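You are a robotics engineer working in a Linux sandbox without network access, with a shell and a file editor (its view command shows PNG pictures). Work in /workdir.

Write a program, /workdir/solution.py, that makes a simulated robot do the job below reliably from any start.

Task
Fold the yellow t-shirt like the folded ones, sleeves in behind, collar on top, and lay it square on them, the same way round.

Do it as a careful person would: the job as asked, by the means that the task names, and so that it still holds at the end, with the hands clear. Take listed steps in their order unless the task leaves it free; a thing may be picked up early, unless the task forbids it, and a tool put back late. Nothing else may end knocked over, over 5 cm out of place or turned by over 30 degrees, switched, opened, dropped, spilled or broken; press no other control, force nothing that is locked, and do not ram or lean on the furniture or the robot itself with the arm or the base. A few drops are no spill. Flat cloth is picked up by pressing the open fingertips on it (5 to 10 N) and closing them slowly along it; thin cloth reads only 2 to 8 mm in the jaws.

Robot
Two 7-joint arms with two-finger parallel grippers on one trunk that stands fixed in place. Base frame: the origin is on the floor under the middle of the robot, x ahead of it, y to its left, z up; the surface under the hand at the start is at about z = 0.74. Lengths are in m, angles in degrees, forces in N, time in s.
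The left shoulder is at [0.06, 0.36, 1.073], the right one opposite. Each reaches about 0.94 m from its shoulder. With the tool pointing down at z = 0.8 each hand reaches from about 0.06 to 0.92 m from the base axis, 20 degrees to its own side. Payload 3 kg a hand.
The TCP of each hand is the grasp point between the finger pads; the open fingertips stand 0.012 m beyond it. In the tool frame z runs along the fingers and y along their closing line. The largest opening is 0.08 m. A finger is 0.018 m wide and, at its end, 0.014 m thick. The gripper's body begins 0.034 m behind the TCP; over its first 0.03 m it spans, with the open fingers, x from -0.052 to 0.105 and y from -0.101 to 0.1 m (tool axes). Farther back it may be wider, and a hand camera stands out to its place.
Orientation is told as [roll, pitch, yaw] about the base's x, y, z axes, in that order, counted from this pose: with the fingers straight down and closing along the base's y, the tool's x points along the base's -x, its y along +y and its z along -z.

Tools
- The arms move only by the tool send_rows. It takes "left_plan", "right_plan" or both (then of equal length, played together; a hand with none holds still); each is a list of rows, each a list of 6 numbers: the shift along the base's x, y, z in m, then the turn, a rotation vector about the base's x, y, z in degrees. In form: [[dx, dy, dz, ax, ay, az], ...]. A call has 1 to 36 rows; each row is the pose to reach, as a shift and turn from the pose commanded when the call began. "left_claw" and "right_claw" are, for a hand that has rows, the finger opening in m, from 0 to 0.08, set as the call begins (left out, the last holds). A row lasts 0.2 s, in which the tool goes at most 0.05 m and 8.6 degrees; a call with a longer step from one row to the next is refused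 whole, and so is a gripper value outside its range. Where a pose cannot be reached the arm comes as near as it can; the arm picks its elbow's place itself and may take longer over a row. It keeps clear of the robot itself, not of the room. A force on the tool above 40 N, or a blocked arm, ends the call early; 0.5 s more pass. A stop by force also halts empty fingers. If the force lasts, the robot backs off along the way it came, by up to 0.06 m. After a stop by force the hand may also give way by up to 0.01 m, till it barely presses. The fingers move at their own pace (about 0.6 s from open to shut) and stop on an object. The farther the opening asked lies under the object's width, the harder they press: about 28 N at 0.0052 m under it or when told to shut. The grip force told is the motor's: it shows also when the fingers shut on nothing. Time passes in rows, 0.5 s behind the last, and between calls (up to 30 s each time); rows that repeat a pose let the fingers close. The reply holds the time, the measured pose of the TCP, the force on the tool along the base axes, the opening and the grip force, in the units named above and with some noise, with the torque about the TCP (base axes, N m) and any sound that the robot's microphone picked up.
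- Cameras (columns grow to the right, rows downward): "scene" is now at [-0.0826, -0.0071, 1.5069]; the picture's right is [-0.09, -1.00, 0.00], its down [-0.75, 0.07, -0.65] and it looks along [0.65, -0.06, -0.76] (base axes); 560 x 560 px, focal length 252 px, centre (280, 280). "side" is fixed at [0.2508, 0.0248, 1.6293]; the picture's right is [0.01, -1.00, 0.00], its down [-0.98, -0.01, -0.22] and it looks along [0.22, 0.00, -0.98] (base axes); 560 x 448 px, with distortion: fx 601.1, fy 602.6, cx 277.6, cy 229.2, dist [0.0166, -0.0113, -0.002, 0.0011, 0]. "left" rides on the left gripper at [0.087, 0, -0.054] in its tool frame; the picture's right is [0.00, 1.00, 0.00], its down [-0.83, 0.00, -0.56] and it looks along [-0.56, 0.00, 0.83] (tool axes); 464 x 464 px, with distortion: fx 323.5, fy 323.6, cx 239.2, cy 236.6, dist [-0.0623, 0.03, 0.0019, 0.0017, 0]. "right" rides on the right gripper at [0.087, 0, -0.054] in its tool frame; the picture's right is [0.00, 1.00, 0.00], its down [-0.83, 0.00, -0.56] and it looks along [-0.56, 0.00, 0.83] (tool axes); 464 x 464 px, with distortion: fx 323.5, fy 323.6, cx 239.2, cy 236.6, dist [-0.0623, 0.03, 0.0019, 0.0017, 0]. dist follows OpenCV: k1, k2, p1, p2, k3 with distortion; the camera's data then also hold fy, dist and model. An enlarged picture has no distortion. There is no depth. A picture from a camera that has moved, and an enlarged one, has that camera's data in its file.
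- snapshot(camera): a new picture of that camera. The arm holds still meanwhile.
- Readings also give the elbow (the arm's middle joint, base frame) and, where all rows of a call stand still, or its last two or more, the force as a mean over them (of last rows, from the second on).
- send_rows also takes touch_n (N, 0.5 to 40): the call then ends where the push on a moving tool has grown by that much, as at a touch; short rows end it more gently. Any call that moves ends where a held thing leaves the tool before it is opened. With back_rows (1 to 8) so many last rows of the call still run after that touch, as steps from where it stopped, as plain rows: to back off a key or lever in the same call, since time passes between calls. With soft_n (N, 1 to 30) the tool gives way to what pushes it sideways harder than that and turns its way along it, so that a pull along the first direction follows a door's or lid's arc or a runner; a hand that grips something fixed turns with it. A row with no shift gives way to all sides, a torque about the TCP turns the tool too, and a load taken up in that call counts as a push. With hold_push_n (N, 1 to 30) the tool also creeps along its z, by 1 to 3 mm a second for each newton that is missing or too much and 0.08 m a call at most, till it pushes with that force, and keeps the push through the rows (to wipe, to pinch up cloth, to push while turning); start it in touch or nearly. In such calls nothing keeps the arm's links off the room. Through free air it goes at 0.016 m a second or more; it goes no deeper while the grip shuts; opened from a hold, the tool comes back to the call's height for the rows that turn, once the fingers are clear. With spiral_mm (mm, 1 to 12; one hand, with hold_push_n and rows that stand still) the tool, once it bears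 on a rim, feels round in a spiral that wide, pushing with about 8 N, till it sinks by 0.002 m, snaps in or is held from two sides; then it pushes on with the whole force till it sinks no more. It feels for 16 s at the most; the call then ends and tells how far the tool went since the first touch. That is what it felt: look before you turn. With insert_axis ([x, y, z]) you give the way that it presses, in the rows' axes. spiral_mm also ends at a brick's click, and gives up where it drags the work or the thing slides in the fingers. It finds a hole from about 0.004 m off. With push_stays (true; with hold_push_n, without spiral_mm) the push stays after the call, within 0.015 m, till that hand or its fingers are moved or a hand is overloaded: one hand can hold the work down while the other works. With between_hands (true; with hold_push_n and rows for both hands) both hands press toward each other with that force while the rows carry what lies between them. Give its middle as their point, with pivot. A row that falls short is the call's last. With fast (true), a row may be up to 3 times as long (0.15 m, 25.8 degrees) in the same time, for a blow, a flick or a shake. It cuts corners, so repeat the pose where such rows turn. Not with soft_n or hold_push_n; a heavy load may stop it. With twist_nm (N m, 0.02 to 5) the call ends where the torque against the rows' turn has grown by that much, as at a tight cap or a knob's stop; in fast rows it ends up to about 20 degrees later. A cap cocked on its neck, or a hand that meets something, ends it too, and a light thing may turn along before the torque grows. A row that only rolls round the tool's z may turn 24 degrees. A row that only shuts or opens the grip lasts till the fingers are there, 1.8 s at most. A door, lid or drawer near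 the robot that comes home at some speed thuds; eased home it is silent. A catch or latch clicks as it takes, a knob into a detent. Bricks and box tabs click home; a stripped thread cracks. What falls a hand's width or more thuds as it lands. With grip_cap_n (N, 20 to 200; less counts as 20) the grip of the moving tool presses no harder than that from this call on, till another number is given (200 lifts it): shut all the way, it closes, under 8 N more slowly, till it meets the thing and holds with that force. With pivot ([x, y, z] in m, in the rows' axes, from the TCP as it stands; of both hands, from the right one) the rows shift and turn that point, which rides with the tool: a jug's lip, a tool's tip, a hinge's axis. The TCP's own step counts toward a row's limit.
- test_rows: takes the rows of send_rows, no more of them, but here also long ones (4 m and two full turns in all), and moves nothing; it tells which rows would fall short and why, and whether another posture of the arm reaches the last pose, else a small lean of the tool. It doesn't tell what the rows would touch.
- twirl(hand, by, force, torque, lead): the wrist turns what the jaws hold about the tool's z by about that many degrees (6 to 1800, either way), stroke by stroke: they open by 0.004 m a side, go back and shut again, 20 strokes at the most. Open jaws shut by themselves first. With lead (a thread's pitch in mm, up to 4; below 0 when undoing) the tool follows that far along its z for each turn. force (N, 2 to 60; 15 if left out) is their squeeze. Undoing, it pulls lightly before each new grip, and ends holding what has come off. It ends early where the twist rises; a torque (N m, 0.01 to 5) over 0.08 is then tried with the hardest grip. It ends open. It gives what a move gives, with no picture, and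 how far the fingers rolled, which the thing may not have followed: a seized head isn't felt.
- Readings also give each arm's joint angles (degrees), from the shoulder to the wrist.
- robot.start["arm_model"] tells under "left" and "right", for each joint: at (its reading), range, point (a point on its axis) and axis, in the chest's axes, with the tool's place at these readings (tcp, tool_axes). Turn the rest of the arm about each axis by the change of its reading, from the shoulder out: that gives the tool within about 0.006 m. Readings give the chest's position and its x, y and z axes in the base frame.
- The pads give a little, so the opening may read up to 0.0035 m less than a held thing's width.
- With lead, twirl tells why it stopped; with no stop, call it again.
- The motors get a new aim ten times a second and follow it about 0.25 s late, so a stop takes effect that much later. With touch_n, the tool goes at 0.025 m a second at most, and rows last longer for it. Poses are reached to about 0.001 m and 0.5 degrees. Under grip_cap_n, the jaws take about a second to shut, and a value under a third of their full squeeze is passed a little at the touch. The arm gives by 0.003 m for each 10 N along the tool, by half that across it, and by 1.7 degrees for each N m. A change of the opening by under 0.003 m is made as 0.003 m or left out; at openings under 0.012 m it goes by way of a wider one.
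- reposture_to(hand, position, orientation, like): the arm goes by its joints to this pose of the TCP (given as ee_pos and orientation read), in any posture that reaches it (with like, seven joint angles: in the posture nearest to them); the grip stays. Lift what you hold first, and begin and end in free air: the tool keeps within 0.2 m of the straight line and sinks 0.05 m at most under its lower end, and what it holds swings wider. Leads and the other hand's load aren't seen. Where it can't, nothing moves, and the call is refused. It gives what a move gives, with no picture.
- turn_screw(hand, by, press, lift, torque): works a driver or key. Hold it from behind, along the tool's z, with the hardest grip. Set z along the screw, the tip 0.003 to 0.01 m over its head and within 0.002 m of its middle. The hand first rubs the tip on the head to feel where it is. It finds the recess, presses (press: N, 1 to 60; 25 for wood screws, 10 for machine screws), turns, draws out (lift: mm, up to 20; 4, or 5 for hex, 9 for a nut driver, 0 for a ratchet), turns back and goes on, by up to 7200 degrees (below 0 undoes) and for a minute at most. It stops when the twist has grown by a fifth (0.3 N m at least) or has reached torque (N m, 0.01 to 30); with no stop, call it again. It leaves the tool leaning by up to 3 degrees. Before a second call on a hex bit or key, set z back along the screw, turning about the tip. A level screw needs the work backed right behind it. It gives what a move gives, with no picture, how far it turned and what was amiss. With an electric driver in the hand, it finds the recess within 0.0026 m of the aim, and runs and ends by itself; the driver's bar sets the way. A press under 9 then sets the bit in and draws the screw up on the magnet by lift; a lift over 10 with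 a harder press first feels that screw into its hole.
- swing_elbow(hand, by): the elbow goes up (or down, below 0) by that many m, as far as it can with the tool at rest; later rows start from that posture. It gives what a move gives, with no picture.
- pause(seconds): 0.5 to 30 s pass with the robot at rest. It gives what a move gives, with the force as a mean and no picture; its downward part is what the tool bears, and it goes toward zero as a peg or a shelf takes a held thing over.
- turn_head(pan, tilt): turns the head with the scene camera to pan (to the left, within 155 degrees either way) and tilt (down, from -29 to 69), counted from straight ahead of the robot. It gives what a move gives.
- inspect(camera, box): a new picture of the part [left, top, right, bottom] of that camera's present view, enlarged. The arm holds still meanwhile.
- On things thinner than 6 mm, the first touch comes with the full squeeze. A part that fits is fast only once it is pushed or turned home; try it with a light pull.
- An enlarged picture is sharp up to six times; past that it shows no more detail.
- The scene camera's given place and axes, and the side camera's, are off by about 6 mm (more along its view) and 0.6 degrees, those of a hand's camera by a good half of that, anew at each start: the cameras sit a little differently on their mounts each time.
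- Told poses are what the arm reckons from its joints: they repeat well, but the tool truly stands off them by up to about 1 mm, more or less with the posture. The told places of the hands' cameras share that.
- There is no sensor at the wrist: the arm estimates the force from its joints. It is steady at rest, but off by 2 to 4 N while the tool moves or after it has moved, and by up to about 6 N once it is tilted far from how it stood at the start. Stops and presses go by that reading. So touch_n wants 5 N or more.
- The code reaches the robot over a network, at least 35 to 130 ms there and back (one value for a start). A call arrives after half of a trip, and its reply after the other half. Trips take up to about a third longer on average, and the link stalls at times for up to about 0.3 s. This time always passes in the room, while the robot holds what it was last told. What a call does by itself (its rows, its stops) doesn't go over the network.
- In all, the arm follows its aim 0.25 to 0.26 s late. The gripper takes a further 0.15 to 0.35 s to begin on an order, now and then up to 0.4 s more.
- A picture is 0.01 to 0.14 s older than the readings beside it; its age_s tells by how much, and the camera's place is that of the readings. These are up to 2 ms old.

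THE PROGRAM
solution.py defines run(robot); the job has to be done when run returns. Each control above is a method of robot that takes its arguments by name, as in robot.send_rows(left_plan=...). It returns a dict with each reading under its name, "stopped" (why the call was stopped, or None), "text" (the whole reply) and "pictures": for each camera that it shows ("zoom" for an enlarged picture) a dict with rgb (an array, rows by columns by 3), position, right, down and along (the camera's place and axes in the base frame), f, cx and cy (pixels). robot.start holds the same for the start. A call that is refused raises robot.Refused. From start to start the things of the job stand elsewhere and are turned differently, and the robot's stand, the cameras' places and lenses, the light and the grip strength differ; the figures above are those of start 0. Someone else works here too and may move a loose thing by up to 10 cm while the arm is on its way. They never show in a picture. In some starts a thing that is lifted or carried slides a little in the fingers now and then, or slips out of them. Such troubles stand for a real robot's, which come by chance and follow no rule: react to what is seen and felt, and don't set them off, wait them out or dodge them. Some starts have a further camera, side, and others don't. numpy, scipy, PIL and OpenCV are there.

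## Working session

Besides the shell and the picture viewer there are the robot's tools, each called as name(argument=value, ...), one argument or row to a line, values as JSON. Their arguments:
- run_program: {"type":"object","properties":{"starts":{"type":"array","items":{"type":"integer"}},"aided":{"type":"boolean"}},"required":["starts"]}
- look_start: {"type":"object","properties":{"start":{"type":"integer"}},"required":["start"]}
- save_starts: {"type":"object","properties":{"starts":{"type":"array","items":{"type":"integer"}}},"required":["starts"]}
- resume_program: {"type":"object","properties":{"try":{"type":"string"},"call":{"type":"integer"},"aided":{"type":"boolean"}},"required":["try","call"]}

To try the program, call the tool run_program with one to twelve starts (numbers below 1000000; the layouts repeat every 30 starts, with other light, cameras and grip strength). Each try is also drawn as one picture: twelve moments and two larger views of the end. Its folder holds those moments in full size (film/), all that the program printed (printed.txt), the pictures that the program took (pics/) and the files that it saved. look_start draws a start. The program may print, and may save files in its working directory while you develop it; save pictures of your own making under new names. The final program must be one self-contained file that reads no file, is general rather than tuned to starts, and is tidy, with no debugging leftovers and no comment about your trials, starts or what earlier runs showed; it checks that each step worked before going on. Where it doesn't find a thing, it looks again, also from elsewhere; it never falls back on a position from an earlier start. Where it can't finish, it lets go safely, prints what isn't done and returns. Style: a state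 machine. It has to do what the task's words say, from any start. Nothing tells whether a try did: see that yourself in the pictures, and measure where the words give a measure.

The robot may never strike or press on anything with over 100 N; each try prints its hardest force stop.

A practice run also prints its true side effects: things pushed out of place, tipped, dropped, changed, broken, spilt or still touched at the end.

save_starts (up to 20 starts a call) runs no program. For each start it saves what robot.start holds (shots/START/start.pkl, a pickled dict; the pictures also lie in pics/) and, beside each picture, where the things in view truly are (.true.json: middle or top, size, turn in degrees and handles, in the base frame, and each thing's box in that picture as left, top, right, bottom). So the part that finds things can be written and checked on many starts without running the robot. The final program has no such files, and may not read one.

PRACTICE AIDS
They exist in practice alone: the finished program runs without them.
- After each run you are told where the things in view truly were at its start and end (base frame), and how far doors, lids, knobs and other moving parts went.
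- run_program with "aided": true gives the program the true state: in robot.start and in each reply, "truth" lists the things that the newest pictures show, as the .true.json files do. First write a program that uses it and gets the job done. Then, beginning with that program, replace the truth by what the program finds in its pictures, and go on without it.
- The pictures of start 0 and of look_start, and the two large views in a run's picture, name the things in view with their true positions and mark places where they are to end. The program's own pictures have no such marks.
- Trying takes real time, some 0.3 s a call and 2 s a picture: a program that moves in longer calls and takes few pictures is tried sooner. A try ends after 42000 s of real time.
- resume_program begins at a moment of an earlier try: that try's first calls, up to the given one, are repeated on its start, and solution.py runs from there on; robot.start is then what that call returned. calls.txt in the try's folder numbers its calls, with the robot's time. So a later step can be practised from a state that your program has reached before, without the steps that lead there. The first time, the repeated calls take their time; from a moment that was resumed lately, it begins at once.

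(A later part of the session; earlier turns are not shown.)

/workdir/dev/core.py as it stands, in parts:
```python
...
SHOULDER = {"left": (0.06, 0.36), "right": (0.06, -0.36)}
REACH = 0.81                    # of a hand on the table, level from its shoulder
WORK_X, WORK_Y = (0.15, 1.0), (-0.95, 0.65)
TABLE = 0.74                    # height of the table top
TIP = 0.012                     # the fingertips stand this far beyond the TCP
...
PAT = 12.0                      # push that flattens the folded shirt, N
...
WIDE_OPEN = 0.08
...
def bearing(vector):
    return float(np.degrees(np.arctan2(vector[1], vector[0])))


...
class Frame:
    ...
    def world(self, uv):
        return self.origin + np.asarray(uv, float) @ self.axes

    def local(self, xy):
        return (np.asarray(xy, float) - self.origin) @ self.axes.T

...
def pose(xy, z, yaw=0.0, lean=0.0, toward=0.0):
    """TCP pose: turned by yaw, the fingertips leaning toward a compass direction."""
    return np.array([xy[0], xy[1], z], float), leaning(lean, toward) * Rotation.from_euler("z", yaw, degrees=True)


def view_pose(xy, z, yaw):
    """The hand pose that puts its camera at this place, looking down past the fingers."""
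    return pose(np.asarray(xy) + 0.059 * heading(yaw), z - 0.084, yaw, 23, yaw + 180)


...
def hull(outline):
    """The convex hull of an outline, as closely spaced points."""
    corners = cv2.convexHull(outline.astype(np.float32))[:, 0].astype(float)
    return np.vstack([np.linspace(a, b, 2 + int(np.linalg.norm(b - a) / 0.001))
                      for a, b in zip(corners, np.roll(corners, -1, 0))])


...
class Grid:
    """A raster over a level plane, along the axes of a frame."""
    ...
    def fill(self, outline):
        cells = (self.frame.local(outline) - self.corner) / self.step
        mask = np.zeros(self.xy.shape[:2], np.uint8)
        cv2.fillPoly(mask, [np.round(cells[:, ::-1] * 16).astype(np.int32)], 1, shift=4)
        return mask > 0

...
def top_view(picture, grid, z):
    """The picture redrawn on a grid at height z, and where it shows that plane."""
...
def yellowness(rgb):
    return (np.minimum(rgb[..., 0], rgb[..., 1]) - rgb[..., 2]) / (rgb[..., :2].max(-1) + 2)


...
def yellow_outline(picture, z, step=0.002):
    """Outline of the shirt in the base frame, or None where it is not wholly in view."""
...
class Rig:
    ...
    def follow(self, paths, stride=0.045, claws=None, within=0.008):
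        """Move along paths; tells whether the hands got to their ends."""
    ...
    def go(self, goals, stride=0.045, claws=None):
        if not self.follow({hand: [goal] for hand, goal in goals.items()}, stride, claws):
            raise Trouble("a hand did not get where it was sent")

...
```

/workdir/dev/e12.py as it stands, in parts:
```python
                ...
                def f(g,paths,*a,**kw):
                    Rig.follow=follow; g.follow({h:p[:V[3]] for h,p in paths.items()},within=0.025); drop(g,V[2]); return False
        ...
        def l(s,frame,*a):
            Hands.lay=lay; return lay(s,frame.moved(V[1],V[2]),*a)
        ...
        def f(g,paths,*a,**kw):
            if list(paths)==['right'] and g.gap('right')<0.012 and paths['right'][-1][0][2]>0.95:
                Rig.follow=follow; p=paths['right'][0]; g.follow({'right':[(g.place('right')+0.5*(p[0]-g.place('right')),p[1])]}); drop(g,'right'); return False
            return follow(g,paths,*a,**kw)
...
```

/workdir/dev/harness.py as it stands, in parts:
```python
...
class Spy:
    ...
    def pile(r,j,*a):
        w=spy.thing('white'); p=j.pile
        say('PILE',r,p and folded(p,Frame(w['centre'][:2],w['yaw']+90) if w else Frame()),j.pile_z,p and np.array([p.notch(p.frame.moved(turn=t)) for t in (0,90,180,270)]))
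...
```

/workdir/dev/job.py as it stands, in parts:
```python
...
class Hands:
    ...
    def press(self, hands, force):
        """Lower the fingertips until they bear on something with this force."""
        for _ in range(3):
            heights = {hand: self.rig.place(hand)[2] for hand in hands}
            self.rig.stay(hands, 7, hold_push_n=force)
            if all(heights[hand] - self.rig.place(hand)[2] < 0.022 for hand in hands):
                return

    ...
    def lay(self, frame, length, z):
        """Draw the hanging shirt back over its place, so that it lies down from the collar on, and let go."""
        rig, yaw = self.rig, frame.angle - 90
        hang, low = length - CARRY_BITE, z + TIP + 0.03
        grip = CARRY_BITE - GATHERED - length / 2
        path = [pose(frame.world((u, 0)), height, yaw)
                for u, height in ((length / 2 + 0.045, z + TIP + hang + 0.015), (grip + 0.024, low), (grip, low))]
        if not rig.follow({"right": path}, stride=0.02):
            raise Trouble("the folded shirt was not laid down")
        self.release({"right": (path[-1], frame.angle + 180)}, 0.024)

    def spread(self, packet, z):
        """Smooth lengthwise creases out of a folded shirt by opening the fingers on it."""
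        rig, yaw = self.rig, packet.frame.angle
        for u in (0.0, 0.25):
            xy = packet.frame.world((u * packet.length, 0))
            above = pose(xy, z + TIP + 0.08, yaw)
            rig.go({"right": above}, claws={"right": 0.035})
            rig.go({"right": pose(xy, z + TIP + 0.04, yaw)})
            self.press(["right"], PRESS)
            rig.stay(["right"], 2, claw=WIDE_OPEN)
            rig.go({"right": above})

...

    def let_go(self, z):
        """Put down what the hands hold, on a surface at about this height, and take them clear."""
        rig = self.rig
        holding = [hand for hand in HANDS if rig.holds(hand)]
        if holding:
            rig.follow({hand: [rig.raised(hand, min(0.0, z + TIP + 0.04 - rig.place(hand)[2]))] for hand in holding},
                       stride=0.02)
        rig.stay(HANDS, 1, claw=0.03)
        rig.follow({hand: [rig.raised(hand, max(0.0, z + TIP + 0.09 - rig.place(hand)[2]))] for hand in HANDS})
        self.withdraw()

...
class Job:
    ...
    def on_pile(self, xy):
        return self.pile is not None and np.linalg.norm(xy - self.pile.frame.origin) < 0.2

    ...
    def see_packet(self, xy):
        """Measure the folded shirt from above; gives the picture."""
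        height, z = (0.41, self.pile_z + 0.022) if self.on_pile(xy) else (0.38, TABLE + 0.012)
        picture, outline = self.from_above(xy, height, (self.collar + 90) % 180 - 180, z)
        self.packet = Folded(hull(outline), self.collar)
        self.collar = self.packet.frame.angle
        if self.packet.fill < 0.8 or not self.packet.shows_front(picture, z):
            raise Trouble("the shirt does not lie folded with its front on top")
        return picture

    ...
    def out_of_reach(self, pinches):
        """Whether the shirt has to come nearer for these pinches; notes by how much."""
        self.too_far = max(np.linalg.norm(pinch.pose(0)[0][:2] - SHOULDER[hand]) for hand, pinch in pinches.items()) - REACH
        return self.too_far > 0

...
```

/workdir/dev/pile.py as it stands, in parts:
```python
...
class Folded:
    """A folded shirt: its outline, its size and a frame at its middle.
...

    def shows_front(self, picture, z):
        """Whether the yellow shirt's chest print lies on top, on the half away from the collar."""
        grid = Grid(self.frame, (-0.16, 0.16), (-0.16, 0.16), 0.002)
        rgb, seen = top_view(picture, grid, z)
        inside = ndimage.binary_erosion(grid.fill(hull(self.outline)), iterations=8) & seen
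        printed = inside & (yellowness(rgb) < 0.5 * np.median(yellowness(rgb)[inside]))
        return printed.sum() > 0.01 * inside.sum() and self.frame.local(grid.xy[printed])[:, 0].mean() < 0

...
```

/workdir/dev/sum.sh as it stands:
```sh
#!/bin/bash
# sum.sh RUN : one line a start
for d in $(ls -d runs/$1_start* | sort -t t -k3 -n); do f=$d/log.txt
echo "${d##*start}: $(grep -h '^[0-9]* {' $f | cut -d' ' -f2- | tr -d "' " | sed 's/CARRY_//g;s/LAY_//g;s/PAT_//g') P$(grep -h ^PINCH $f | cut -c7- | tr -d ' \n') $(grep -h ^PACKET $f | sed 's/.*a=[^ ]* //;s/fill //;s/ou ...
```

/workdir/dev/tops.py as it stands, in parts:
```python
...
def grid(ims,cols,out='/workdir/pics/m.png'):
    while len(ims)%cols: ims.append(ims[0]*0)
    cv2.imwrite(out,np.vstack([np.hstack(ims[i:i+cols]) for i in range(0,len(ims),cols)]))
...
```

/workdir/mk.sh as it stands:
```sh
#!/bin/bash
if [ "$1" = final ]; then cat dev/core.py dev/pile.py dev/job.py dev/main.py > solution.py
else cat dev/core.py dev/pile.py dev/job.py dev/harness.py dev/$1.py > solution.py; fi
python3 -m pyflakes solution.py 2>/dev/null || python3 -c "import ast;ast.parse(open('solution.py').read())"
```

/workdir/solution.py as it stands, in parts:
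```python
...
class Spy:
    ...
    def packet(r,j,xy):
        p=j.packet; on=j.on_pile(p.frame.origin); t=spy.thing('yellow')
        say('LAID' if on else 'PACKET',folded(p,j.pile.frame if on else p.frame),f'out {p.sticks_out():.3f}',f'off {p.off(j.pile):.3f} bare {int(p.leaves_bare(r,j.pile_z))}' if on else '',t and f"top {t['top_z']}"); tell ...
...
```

```bash
cd /workdir; sed -n '/STATE smooth/,$p' runs/026_start66/log.txt | sed -n '/STATE pick_up/,/STATE smooth/p' | sed 's/ w=[0-9]*//;s/E=[^ ]* *//g' | cut -c1-170 | head -22; grep -E '^(closeup|PACKET|HALF|FIT|PINCH|DROP)' runs/026_start82/log.txt | tail -7; python3 dev/shots.py 026 4 360 LAID:1,closeup:7,LAID:2,PACKET:0 66 82
```

```text
STATE pick_up
#97 repo t=162.6 | r [0.53,-0.3,1.03] [0,0,0] Fz=0.6 gap=79.8 g=0 
#98 send t=164.8 right_=0.07 | r [0.358,-0.49,0.891] [0,0,-57] Fz=1.7 gap=69.7 g=0 
#99 snapshot {'camera': 'right'}
closeup [-0.003  0.004] 0.987
#100 send t=166.1 | r [0.366,-0.504,0.811] [0,0,-58] Fz=-0.6 gap=69.7 g=0 
#101 send t=168.1 hold_p=7.0 | r [0.367,-0.504,0.801] [0,0,-58] Fz=5.8 gap=69.5 g=0 
#102 send t=170.7 hold_p=7.0 right_=0.0 | r [0.368,-0.504,0.801] [0,0,-57] Fz=8.4 gap=8.8 g=23 
PINCH [8.8]
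#103 send t=173.1 | r [0.446,-0.453,1.015] [0,0,-58] Fz=-2.4 gap=8.2 g=21 
STATE carry
#104 send t=175.5 | r [0.605,-0.419,1.015] [0,0,-62] Fz=-1.2 gap=8.2 g=21 
#105 inspect {'camera': 'scene', 'box': [355, 220, 523, 388]}
HEAD (array([0., 0.]), 0.0)
STATE lay_down
#106 send t=180.0 | r [0.404,-0.528,0.812] [0,0,-62] Fz=-0.2 gap=8.2 g=22 
#107 send t=181.0 right_=0.024 | r [0.404,-0.528,0.812] [0,0,-62] Fz=-0.2 gap=24.1 g=0 
#108 send t=182.4 | r [0.393,-0.534,0.836] [0,0,-61] Fz=-2.1 gap=24.1 g=0 
#109 send t=183.4 | r [0.393,-0.534,0.871] [0,0,-62] Fz=-2.4 gap=24.1 g=0 
#110 repo t=185.6 | r [0.487,-0.55,1.066] [0,23,-61] Fz=-0.6 gap=24.1 g=0 
#111 snapshot {'camera': 'right'}
LAID d=[-0.041 -0.041] a=22.3 0.192x0.177 fill 0.91 out 0.013 off 0.098 bare 1 top 0.82
PINCH [4.3, 2.8]
DROPPED right 0.0
FIT [1, -1] 0.195
HALF 0.049 0.55
PACKET d=[0. 0.] a=0.0 0.215x0.185 fill 0.97 out 0.004  top 0.799
closeup [ 0.    -0.008] 0.988
PINCH [7.4]
```

View /workdir/pics/m.png

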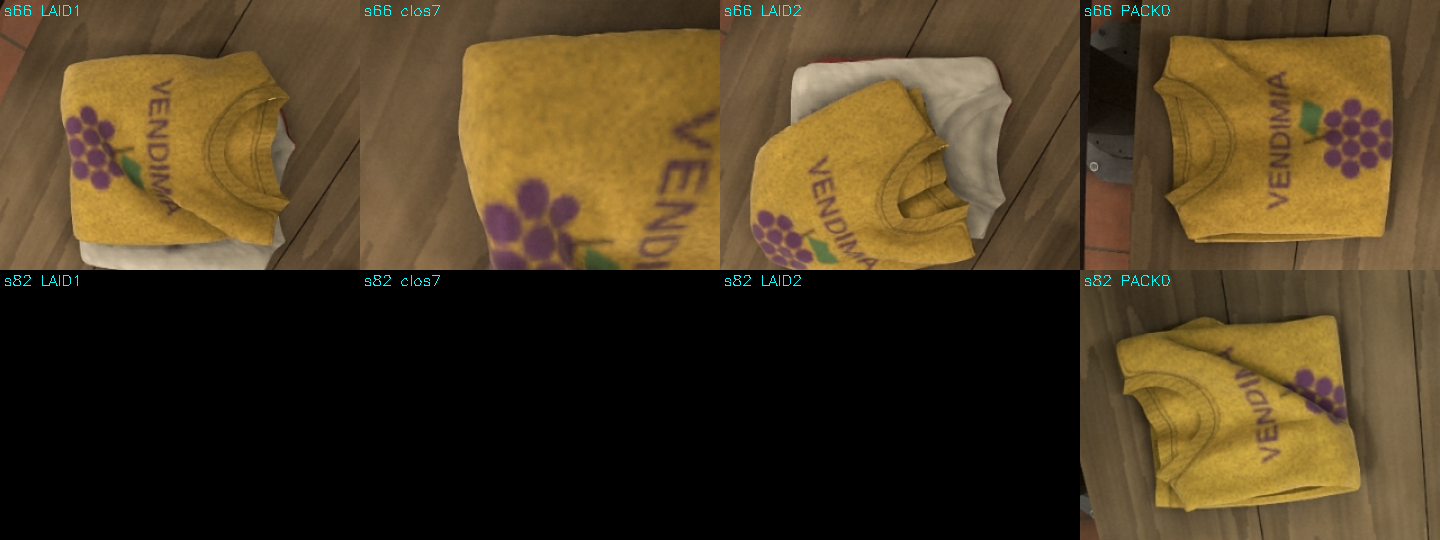

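```bash
cd /workdir; grep -c ^SHORT runs/026*/log.txt | cut -c15- | tr '\n' ' '; echo; grep -H -B1 ^SHORT runs/026*/log.txt | grep SHORT | cut -c15-120 | sed 's/log.txt//' | head -20; sed -n '/STATE lay_down/,$p' runs/026_start83/log.txt | grep '^#' | sed 's/ w=[0-9]*//;s/gap=[^ ]* g=[^ ]* //' | awk 'NR<5|| (NR>17&&NR<24)' | cut -c1-140; cat > dev/t8.py <<'E'
import glob,json,re
exec(open('dev/core.py').read()+open('dev/pile.py').read())
def load(f):
    j=json.load(open(f[:-4]+'.json')); p={k:(np.array(v) if isinstance(v,list) else v) for k,v in j.items()}; p['rgb']=cv2.imread(f)[...,::-1].copy(); p['last_row']=300; return p
R={'PACKET':[],'LAID':[]}
for d in sorted(glob.glob('runs/02[236]_start*')):
    L=open(d+'/log.txt').read().split('\n'); fs=sorted(glob.glob(d+'/pics/*right.png'))[1:]
    for tag,z,about in (('PACKET',0.752,180),('LAID',0.792,0)):
        idx=[i for i,l in enumerate(L) if l.startswith(tag)]
        if not idx: continue
        p=load(fs[sum("snapshot {'camera': 'right'}" in l for l in L[:idx[0]])-1]); o=yellow_outline(p,z)
        if o is None: print('none',d); continue
        s=Folded(hull(o),about); grid=Grid(s.frame,(-0.16,0.16),(-0.16,0.16),0.002); rgb,seen=top_view(p,grid,z)
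        inside=ndimage.binary_erosion(grid.fill(hull(s.outline)),iterations=8)&seen
        pr=inside&(yellowness(rgb)<0.5*np.median(yellowness(rgb)[inside])); m=s.frame.local(grid.xy[pr]).mean(0)
        R[tag].append((round(pr.sum()/inside.sum(),3),d[5:8]+d[14:],np.round(m,3).tolist()))
for t in R: R[t].sort(); print(t,[(float(a),b,c) for a,b,c in R[t][:6]+R[t][-1:]])
E
python3 dev/t8.py
```

```text
132/log.txt:1 60/log.txt:1 61/log.txt:1 62/log.txt:1 66/log.txt:1 67/log.txt:0 79/log.txt:1 80/log.txt:0 82/log.txt:1 83/log.txt:0 85/log.txt:2 88/log.txt:0 
132/:SHORT {'left': [-0.0, 0.0, -0.0], 'right': [0.006, 0.002, 0.011]}
60/:SHORT {'left': [0.011, 0.013, 0.002], 'right': [0.018, -0.024, 0.003]}
61/:SHORT {'left': [0.063, 0.081, 0.008], 'right': [0.054, -0.066, 0.007]}
62/:SHORT {'left': [0.051, 0.109, 0.008], 'right': [0.047, -0.031, 0.008]}
66/:SHORT {'left': [0.022, 0.028, 0.004], 'right': [0.016, -0.008, 0.003]}
79/:SHORT {'left': [0.04, 0.091, 0.008], 'right': [0.036, -0.046, 0.007]}
82/:SHORT {'left': [0.012, 0.014, 0.002], 'right': [0.018, -0.026, 0.004]}
85/:SHORT {'left': [-0.002, 0.008, 0.019], 'right': [0.004, 0.005, 0.013]}
85/:SHORT {'left': [0.016, 0.028, 0.004], 'right': [0.007, -0.015, 0.002]}
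#82 send t=143.7 | r [0.332,-0.379,0.814] [0,0,-96] Fz=-1.3 E=[0.08,-0.13,1.31] 
#83 send t=149.3 right_=0.024 | r [0.331,-0.379,0.813] [0,0,-96] Fz=-1.3 E=[0.08,-0.13,1.31] 
#84 send t=150.9 | r [0.32,-0.378,0.839] [0,0,-95] Fz=-1.4 E=[0.03,-0.12,1.3] 
#85 send t=152.0 | r [0.319,-0.378,0.873] [0,0,-95] Fz=-1.4 E=[-0.02,-0.05,1.1] 
#99 snapshot {'camera': 'right'}
#100 send t=178.1 right_=0.08 | r [0.313,-0.41,0.826] [0,0,-6] Fz=-0.1 E=[0.03,-0.04,1.11] 
#101 send t=180.1 hold_p=12.0 | r [0.313,-0.411,0.806] [0,0,-6] Fz=1.2 E=[0.03,-0.04,1.11] 
#102 send t=181.8 right_=0.08 | r [0.319,-0.352,0.826] [0,0,-6] Fz=1.1 E=[-0.04,-0.05,1.12] 
#103 send t=183.8 hold_p=12.0 | r [0.318,-0.353,0.809] [0,0,-6] Fz=2.0 E=[-0.04,-0.05,1.12] 
#104 send t=185.5 right_=0.08 | r [0.368,-0.357,0.826] [0,0,-5] Fz=-0.1 E=[0.02,-0.04,1.11] 
PACKET [(0.032, '023132', [-0.083, 0.016]), (0.057, '02682', [-0.061, -0.01]), (0.103, '02666', [-0.067, -0.002]), (0.105, '02683', [-0.067, 0.003]), (0.109, '023120', [-0.064, -0.0]), (0.111, '023129', [-0.063, -0.008]), (0.143, '02287', [-0.055, 0.002])]
LAID [(0.057, '02265', [-0.062, 0.003]), (0.064, '023124', [-0.068, -0.012]), (0.064, '02680', [-0.06, -0.02]), (0.068, '02273', [-0.052, -0.011]), (0.071, '02683', [-0.06, -0.001]), (0.073, '02666', [-0.067, 0.004]), (0.119, '02661', [-0.061, -0.003])]
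```

```bash
cd /workdir; python3 - <<'E'
def rep(a,b):
    global s
    assert s.count(a)==1,(s.count(a),a); s=s.replace(a,b)
p='dev/core.py'; s=open(p).read()
rep('''REACH = 0.81                    # of a hand on the table, level from its shoulder
''','''ROOM, REACH = 0.31, 0.81        # nearest and farthest easy place of an upright hand, level from its shoulder
WRIST = 0.21                    # from the TCP back to the wrist
''')
rep('''def view_pose(''','''def roomy_pose(xy, z, yaw):
    """A pose of the right hand, whose wrist leans away from the shoulder where it would be cramped."""
    inward = SHOULDER["right"] - np.asarray(xy)
    return pose(xy, z, yaw, np.degrees(max(0.0, ROOM - np.linalg.norm(inward)) / WRIST), bearing(inward))


def view_pose(''')
open(p,'w').write(s)
p='dev/pile.py'; s=open(p).read()
rep('''    def shows_front(self, picture, z):
        """Whether the yellow shirt's chest print lies on top, on the half away from the collar."""''','''    def shows_front(self, picture, z, least):
        """Whether the yellow shirt's chest print covers this share of its top, on the half away from the collar."""''')
rep("printed.sum() > 0.01 * inside.sum()","printed.sum() > least * inside.sum()")
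open(p,'w').write(s)
p='dev/job.py'; s=open(p).read()
rep("path = [pose(frame.world((u, 0)), height, yaw)","path = [roomy_pose(frame.world((u, 0)), height, yaw)")
rep("above = pose(xy, z + TIP + 0.08, yaw)","above = roomy_pose(xy, z + TIP + 0.08, yaw)")
rep('rig.go({"right": pose(xy, z + TIP + 0.04, yaw)})','rig.go({"right": roomy_pose(xy, z + TIP + 0.04, yaw)})')
a=s.index("        rig, yaw = self.rig, packet.frame.angle\n        above, onto"); b=s.index("    def let_go(")
s=s[:a]+'''        rig, path = self.rig, []
        for row, u in enumerate((-0.43, -0.19, 0.05, 0.3)):
            for side in (1, -1) if row % 2 else (-1, 1):
                xy = packet.frame.world((u * packet.length, side * ((packet.width - WIDE_OPEN) / 2 - 0.023)))
                above, onto = (roomy_pose(xy, z + TIP + height, packet.frame.angle) for height in (0.075, 0.042))
                rig.follow({"right": path + [above, onto]}, claws={"right": WIDE_OPEN})
                self.press(["right"], PAT)
                path = [above]
        rig.follow({"right": path})

'''+s[b:]
rep('''        height, z = (0.41, self.pile_z + 0.022) if self.on_pile(xy) else (0.38, TABLE + 0.012)
''','''        height, z, least = (0.41, self.pile_z + 0.022, 0.02) if self.on_pile(xy) else (0.38, TABLE + 0.012, 0.05)
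''')
rep("self.packet.shows_front(picture, z)","self.packet.shows_front(picture, z, least)")
rep('''        self.too_far = max(np.linalg.norm(pinch.pose(0)[0][:2] - SHOULDER[hand]) for hand, pinch in pinches.items()) - REACH
''','''        self.too_far = max(np.linalg.norm(pinch.pose(0)[0][:2] - SHOULDER[hand]) - REACH
                           for hand, pinch in pinches.items())
''')
open(p,'w').write(s)
E
./mk.sh final; awk 'length>120{print FILENAME": "FNR}' solution.py; ./mk.sh e11; python3 dev/mock.py 2>&1 | tail -1
```

```text
The shirt lies folded on the pile.
```

run_program(
  starts=[143,128,134,123,125,140,142,144,146,137,149,141],
)

```text
start 143: the program ran to its end; ended at 195 s after 118 calls; force stops 0; side effects: none; picture: runs/027_start143/film.png
truly, at the start (base frame, m): yellow t-shirt middle [0.567, -0.033, 0.742], its own corners (two of the hem, then the upper outer ends) [[0.37, -0.239, 0.742], [0.309, 0.089, 0.742], [0.634, 0.236, 0.743], [0.726, -0.26, 0.743]], the middle of its top edge [0.766, 0.004, 0.742], 100% lying open; folded white t-shirt middle [0.401, -0.39, 0.771], turned -96.0 degrees; folded red t-shirt middle [0.411, -0.393, 0.75], turned -99.0 degrees
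truly, at the end (base frame, m): yellow t-shirt middle [0.393, -0.381, 0.794], its own corners (two of the hem, then the upper outer ends) [[0.491, -0.364, 0.793], [0.486, -0.403, 0.799], [0.428, -0.329, 0.806], [0.368, -0.333, 0.791]], the middle of its top edge [0.498, -0.384, 0.792], 26% lying open; folded white t-shirt middle [0.401, -0.39, 0.771], turned -96.0 degrees; folded red t-shirt middle [0.411, -0.393, 0.75], turned -99.0 degrees
The shirt lies folded on the pile.

start 128: the program ran to its end; ended at 210 s after 119 calls; force stops 0; side effects: none; picture: runs/027_start128/film.png
truly, at the start (base frame, m): yellow t-shirt middle [0.536, -0.117, 0.742], its own corners (two of the hem, then the upper outer ends) [[0.329, -0.313, 0.742], [0.284, 0.017, 0.742], [0.616, 0.149, 0.743], [0.684, -0.352, 0.743]], the middle of its top edge [0.737, -0.09, 0.742], 100% lying open; folded white t-shirt middle [0.462, -0.554, 0.771], turned -104.0 degrees; folded red t-shirt middle [0.472, -0.555, 0.75], turned -106.0 degrees
truly, at the end (base frame, m): yellow t-shirt middle [0.45, -0.546, 0.793], its own corners (two of the hem, then the upper outer ends) [[0.547, -0.546, 0.793], [0.533, -0.597, 0.794], [0.5, -0.515, 0.803], [0.454, -0.461, 0.786]], the middle of its top edge [0.544, -0.575, 0.785], 27% lying open; folded white t-shirt middle [0.462, -0.554, 0.771], turned -104.0 degrees; folded red t-shirt middle [0.472, -0.555, 0.75], turned -106.0 degrees
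The shirt lies folded on the pile.

start 134: the program ran to its end; ended at 210 s after 120 calls; force stops 0; side effects: none; picture: runs/027_start134/film.png
truly, at the start (base frame, m): yellow t-shirt middle [0.489, -0.097, 0.742], its own corners (two of the hem, then the upper outer ends) [[0.25, -0.252, 0.742], [0.266, 0.08, 0.742], [0.616, 0.149, 0.743], [0.591, -0.355, 0.743]], the middle of its top edge [0.692, -0.107, 0.742], 100% lying open; folded white t-shirt middle [0.441, -0.578, 0.771], turned -105.0 degrees; folded red t-shirt middle [0.45, -0.577, 0.75], turned -108.0 degrees
truly, at the end (base frame, m): yellow t-shirt middle [0.434, -0.569, 0.793], its own corners (two of the hem, then the upper outer ends) [[0.525, -0.553, 0.801], [0.515, -0.595, 0.795], [0.477, -0.527, 0.802], [0.443, -0.489, 0.787]], the middle of its top edge [0.527, -0.601, 0.783], 26% lying open; folded white t-shirt middle [0.441, -0.578, 0.771], turned -105.0 degrees; folded red t-shirt middle [0.45, -0.577, 0.75], turned -108.0 degrees
The shirt lies folded on the pile.

start 123: the program ran to its end; ended at 191 s after 120 calls; force stops 0; side effects: none; picture: runs/027_start123/film.png
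truly, at the start (base frame, m): yellow t-shirt middle [0.562, -0.081, 0.742], its own corners (two of the hem, then the upper outer ends) [[0.357, -0.28, 0.742], [0.309, 0.05, 0.742], [0.639, 0.186, 0.743], [0.713, -0.314, 0.743]], the middle of its top edge [0.763, -0.051, 0.742], 100% lying open; folded white t-shirt middle [0.558, -0.566, 0.771], turned -108.0 degrees; folded red t-shirt middle [0.568, -0.564, 0.75], turned -110.0 degrees
truly, at the end (base frame, m): yellow t-shirt middle [0.546, -0.562, 0.793], its own corners (two of the hem, then the upper outer ends) [[0.64, -0.581, 0.793], [0.632, -0.611, 0.793], [0.593, -0.53, 0.806], [0.516, -0.515, 0.792]], the middle of its top edge [0.649, -0.579, 0.797], 27% lying open; folded white t-shirt middle [0.558, -0.566, 0.771], turned -108.0 degrees; folded red t-shirt middle [0.568, -0.564, 0.75], turned -110.0 degrees
The shirt lies folded on the pile.

start 125: the program ran to its end; ended at 197 s after 119 calls; force stops 0; side effects: none; picture: runs/027_start125/film.png
truly, at the start (base frame, m): yellow t-shirt middle [0.508, -0.012, 0.742], its own corners (two of the hem, then the upper outer ends) [[0.256, -0.145, 0.742], [0.301, 0.185, 0.742], [0.656, 0.223, 0.743], [0.588, -0.277, 0.743]], the middle of its top edge [0.709, -0.039, 0.742], 100% lying open; folded white t-shirt middle [0.454, -0.435, 0.771], turned -79.0 degrees; folded red t-shirt middle [0.465, -0.423, 0.75], turned -82.0 degrees
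truly, at the end (base frame, m): yellow t-shirt middle [0.445, -0.434, 0.795], its own corners (two of the hem, then the upper outer ends) [[0.532, -0.41, 0.806], [0.527, -0.43, 0.797], [0.478, -0.373, 0.801], [0.414, -0.367, 0.789]], the middle of its top edge [0.554, -0.417, 0.799], 25% lying open; folded white t-shirt middle [0.454, -0.435, 0.771], turned -79.0 degrees; folded red t-shirt middle [0.465, -0.423, 0.75], turned -82.0 degrees
The shirt lies folded on the pile.

start 140: the program ran to its end; ended at 231 s after 132 calls; force stops 0; side effects: none; picture: runs/027_start140/film.png
truly, at the start (base frame, m): yellow t-shirt middle [0.492, -0.006, 0.742], its own corners (two of the hem, then the upper outer ends) [[0.269, -0.185, 0.742], [0.252, 0.148, 0.742], [0.594, 0.251, 0.743], [0.62, -0.253, 0.743]], the middle of its top edge [0.695, 0.004, 0.742], 100% lying open; folded white t-shirt middle [0.529, -0.578, 0.771], turned -116.0 degrees; folded red t-shirt middle [0.537, -0.574, 0.75], turned -119.0 degrees
truly, at the end (base frame, m): yellow t-shirt middle [0.528, -0.567, 0.794], its own corners (two of the hem, then the upper outer ends) [[0.619, -0.585, 0.797], [0.598, -0.614, 0.795], [0.578, -0.528, 0.803], [0.543, -0.495, 0.789]], the middle of its top edge [0.609, -0.631, 0.792], 25% lying open; folded white t-shirt middle [0.529, -0.578, 0.771], turned -116.0 degrees; folded red t-shirt middle [0.537, -0.574, 0.75], turned -119.0 degrees
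The shirt lies folded on the pile.

start 142: the program ran to its end; ended at 203 s after 118 calls; force stops 0; side effects: none; picture: runs/027_start142/film.png
truly, at the start (base frame, m): yellow t-shirt middle [0.539, 0.004, 0.742], its own corners (two of the hem, then the upper outer ends) [[0.284, -0.124, 0.742], [0.336, 0.205, 0.742], [0.692, 0.236, 0.743], [0.613, -0.263, 0.743]], the middle of its top edge [0.739, -0.027, 0.742], 100% lying open; folded white t-shirt middle [0.534, -0.457, 0.771], turned -80.0 degrees; folded red t-shirt middle [0.545, -0.445, 0.75], turned -82.0 degrees
truly, at the end (base frame, m): yellow t-shirt middle [0.516, -0.455, 0.793], its own corners (two of the hem, then the upper outer ends) [[0.606, -0.436, 0.798], [0.616, -0.472, 0.797], [0.532, -0.397, 0.799], [0.49, -0.402, 0.79]], the middle of its top edge [0.62, -0.435, 0.796], 25% lying open; folded white t-shirt middle [0.534, -0.457, 0.771], turned -80.0 degrees; folded red t-shirt middle [0.545, -0.445, 0.75], turned -82.0 degrees
The shirt lies folded on the pile.

start 144: the program ran to its end; ended at 233 s after 140 calls; force stops 0; side effects: none; picture: runs/027_start144/film.png
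truly, at the start (base frame, m): yellow t-shirt middle [0.584, 0.066, 0.742], its own corners (two of the hem, then the upper outer ends) [[0.418, -0.166, 0.742], [0.311, 0.149, 0.742], [0.611, 0.342, 0.743], [0.774, -0.136, 0.743]], the middle of its top edge [0.776, 0.132, 0.742], 100% lying open; folded white t-shirt middle [0.488, -0.419, 0.771], turned -115.0 degrees; folded red t-shirt middle [0.497, -0.415, 0.75], turned -118.0 degrees
truly, at the end (base frame, m): yellow t-shirt middle [0.477, -0.406, 0.795], its own corners (two of the hem, then the upper outer ends) [[0.56, -0.446, 0.797], [0.539, -0.477, 0.798], [0.534, -0.385, 0.805], [0.5, -0.33, 0.785]], the middle of its top edge [0.573, -0.453, 0.795], 26% lying open; folded white t-shirt middle [0.488, -0.419, 0.771], turned -115.0 degrees; folded red t-shirt middle [0.497, -0.415, 0.75], turned -118.0 degrees
The shirt lies folded on the pile.

start 146: the program ran to its end; ended at 216 s after 118 calls; force stops 0; side effects: none; picture: runs/027_start146/film.png
truly, at the start (base frame, m): yellow t-shirt middle [0.556, -0.01, 0.742], its own corners (two of the hem, then the upper outer ends) [[0.388, -0.24, 0.742], [0.284, 0.076, 0.742], [0.584, 0.264, 0.741], [0.743, -0.214, 0.742]], the middle of its top edge [0.749, 0.053, 0.742], 100% lying open; folded white t-shirt middle [0.545, -0.472, 0.771], turned -117.0 degrees; folded red t-shirt middle [0.554, -0.468, 0.75], turned -119.0 degrees
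truly, at the end (base frame, m): yellow t-shirt middle [0.537, -0.464, 0.793], its own corners (two of the hem, then the upper outer ends) [[0.643, -0.491, 0.793], [0.614, -0.521, 0.792], [0.568, -0.511, 0.791], [0.569, -0.402, 0.791]], the middle of its top edge [0.622, -0.516, 0.794], 28% lying open; folded white t-shirt middle [0.545, -0.472, 0.771], turned -117.0 degrees; folded red t-shirt middle [0.554, -0.468, 0.75], turned -119.0 degrees
The shirt lies folded on the pile.

start 137: the program ran to its end; ended at 222 s after 118 calls; force stops 0; side effects: none; picture: runs/027_start137/film.png
truly, at the start (base frame, m): yellow t-shirt middle [0.532, -0.066, 0.742], its own corners (two of the hem, then the upper outer ends) [[0.311, -0.246, 0.742], [0.291, 0.087, 0.742], [0.63, 0.193, 0.742], [0.662, -0.31, 0.743]], the middle of its top edge [0.735, -0.053, 0.742], 100% lying open; folded white t-shirt middle [0.554, -0.437, 0.771], turned -97.0 degrees; folded red t-shirt middle [0.564, -0.44, 0.75], turned -99.0 degrees
truly, at the end (base frame, m): yellow t-shirt middle [0.545, -0.422, 0.794], its own corners (two of the hem, then the upper outer ends) [[0.642, -0.426, 0.801], [0.621, -0.451, 0.796], [0.589, -0.373, 0.804], [0.53, -0.349, 0.783]], the middle of its top edge [0.65, -0.429, 0.803], 26% lying open; folded white t-shirt middle [0.554, -0.437, 0.771], turned -97.0 degrees; folded red t-shirt middle [0.564, -0.44, 0.75], turned -99.0 degrees
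The shirt lies folded on the pile.

start 149: the program ran to its end; ended at 205 s after 121 calls; force stops 0; side effects: none; picture: runs/027_start149/film.png
truly, at the start (base frame, m): yellow t-shirt middle [0.54, -0.05, 0.742], its own corners (two of the hem, then the upper outer ends) [[0.361, -0.272, 0.742], [0.272, 0.049, 0.742], [0.584, 0.224, 0.743], [0.718, -0.263, 0.743]], the middle of its top edge [0.735, 0.004, 0.742], 100% lying open; folded white t-shirt middle [0.553, -0.597, 0.771], turned -64.0 degrees; folded red t-shirt middle [0.56, -0.592, 0.75], turned -67.0 degrees
truly, at the end (base frame, m): yellow t-shirt middle [0.538, -0.607, 0.794], its own corners (two of the hem, then the upper outer ends) [[0.623, -0.559, 0.797], [0.616, -0.592, 0.799], [0.563, -0.535, 0.8], [0.509, -0.593, 0.79]], the middle of its top edge [0.639, -0.58, 0.793], 25% lying open; folded white t-shirt middle [0.553, -0.597, 0.771], turned -64.0 degrees; folded red t-shirt middle [0.56, -0.592, 0.75], turned -67.0 degrees
The shirt lies folded on the pile.

start 141: the program ran to its end; ended at 273 s after 165 calls; force stops 0; side effects: none; picture: runs/027_start141/film.png
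truly, at the start (base frame, m): yellow t-shirt middle [0.563, 0.103, 0.742], its own corners (two of the hem, then the upper outer ends) [[0.358, -0.096, 0.742], [0.31, 0.234, 0.742], [0.64, 0.37, 0.743], [0.714, -0.13, 0.743]], the middle of its top edge [0.764, 0.133, 0.742], 100% lying open; folded white t-shirt middle [0.485, -0.323, 0.771], turned -92.0 degrees; folded red t-shirt middle [0.495, -0.321, 0.75], turned -94.0 degrees
truly, at the end (base frame, m): yellow t-shirt middle [0.475, -0.32, 0.794], its own corners (two of the hem, then the upper outer ends) [[0.575, -0.29, 0.795], [0.573, -0.334, 0.801], [0.503, -0.281, 0.808], [0.487, -0.272, 0.79]], the middle of its top edge [0.565, -0.32, 0.802], 25% lying open; folded white t-shirt middle [0.485, -0.323, 0.771], turned -92.0 degrees; folded red t-shirt middle [0.495, -0.321, 0.75], turned -94.0 degrees
The shirt lies folded on the pile.
```

```bash
cd /workdir; dev/sum.sh 027 | sed 's/ None//g' | cut -c1-430; python3 dev/shots.py 027 6 300 PACKET:0,LAID:0,LAID:-1
```

```text
123: P[4.0,3.6][4.0,3.0][3.0,3.0][7.6] 222x195 0.98 => d=[ 003 -002] a=1.1 213x174 0.95 out 004 off 010 => d=[002 0. ] a=2.5 214x184 0.96 out 003 off 011 => d=[-002 -001] a=1.9 219x188 0.96 out 001 off 007 1stop 1short 
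125: P[2.9,3.6][2.5,3.2][2.5,2.2][6.5] 227x176 0.97 => d=[ 004 -0. ] a=-1.7 213x172 0.97 out 004 off 011 => d=[005 002] a=-0.6 216x178 0.96 out 003 off 009 => d=[002 002] a=-0.1 218x181 0.96 out 003 off 003 
128: P[3.4,3.2][4.0,3.1][3.4,2.8][7.3] 230x192 0.96 => d=[-001 -002] a=-0.6 210x168 0.95 out 009 off 010 => d=[-002 002] a=0.3 212x188 0.98 out 001 off 007 => d=[-005 002] a=0.3 219x191 0.96 out 002 off 008 
134: P[3.5,2.9][2.2,2.9][2.2,2.6][7.4] 213x185 0.98 => d=[009 001] a=0.8 213x174 0.96 out 004 off 016 => d=[005 005] a=2.2 206x183 0.97 out 001 off 017 => d=[002 004] a=2.1 212x187 0.97 out 001 off 011 1stop 1short 
137: P[3.2,3.6][2.3,3.3][2.6,2.4][8.5] 218x185 0.97 => d=[005 009] a=1.1 208x172 0.95 out 004 off 016 => d=[005 014] a=1.4 209x185 0.95 out 003 off 017 => d=[001 013] a=1.1 217x185 0.94 out 002 off 016 
140: P[4.4,4.2][3.3,3.1][2.4,2.6][6.6] 213x185 0.98 => d=[0.01 014] a=6.9 208x170 0.94 out 006 off 033 bare 1 => d=[0.01 011] a=4.9 209x173 0.94 out 004 off 025 => d=[009 008] a=3.5 207x177 0.94 out 002 off 023 => d=[003 008] a=3.0 214x179 0.95 out 001 off 016 1stop 1short 
141: P[4.3,3.2][3.0,2.5][6.3,2.5][8.0] 215x185 0.97 => d=[ 001 -004] a=-0.0 201x174 0.94 out 003 off 011 => d=[001 002] a=2.0 203x187 0.95 out 004 off 014 => d=[-002 003] a=3.4 210x187 0.96 out 003 off 013 6short TROUBLE fold_half the cloth could not be pinched;
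142: P[4.8,3.8][3.8,3.2][3.8,2.9][7.7] 220x178 0.97 => d=[-003 003] a=0.8 212x173 0.94 out 004 off 009 => d=[-003 002] a=1.2 212x181 0.95 out 002 off 011 => d=[-004 003] a=1.3 219x184 0.95 out 001 off 009 1short 
143: P[4.6,2.7][3.4,2.3][3.0,3.0][5.3] 218x187 0.98 => d=[006 001] a=2.9 213x173 0.96 out 003 off 015 => d=[004 008] a=6.3 213x181 0.97 out 002 off 021 => d=[001 006] a=5.4 217x182 0.97 out 002 off 017 
144: P[2.4,3.3][3.6,3.6][3.3,4.2][3.3,3.0][6.3] 237x198 0.97 => d=[-001 008] a=2.2 217x174 0.95 out 003 off 016 => d=[-002 006] a=1.2 215x182 0.96 out 004 off 008 => d=[-006 007] a=2.0 222x183 0.95 out 002 off 012 2short 
146: P[2.3,3.5][3.2,3.5][2.6,2.6][8.1] 211x194 0.97 => d=[004 0. ] a=-4.0 200x176 0.92 out 006 off 021 => d=[004 0. ] a=-5.5 204x203 0.95 out 003 off 023 => d=[-0. -0.] a=-5.5 214x202 0.95 out 003 off 020 1short 
149: P[3.6,3.2][3.2,3.2][2.8,2.8][9.6] 220x179 0.97 => d=[-006 -007] a=-5.8 205x174 0.97 out 004 off 023 => d=[-005 -007] a=-6.0 207x178 0.97 out 006 off 022 => d=[-008 -006] a=-7.3 214x178 0.97 out 004 off 024 1stop 1short 
```

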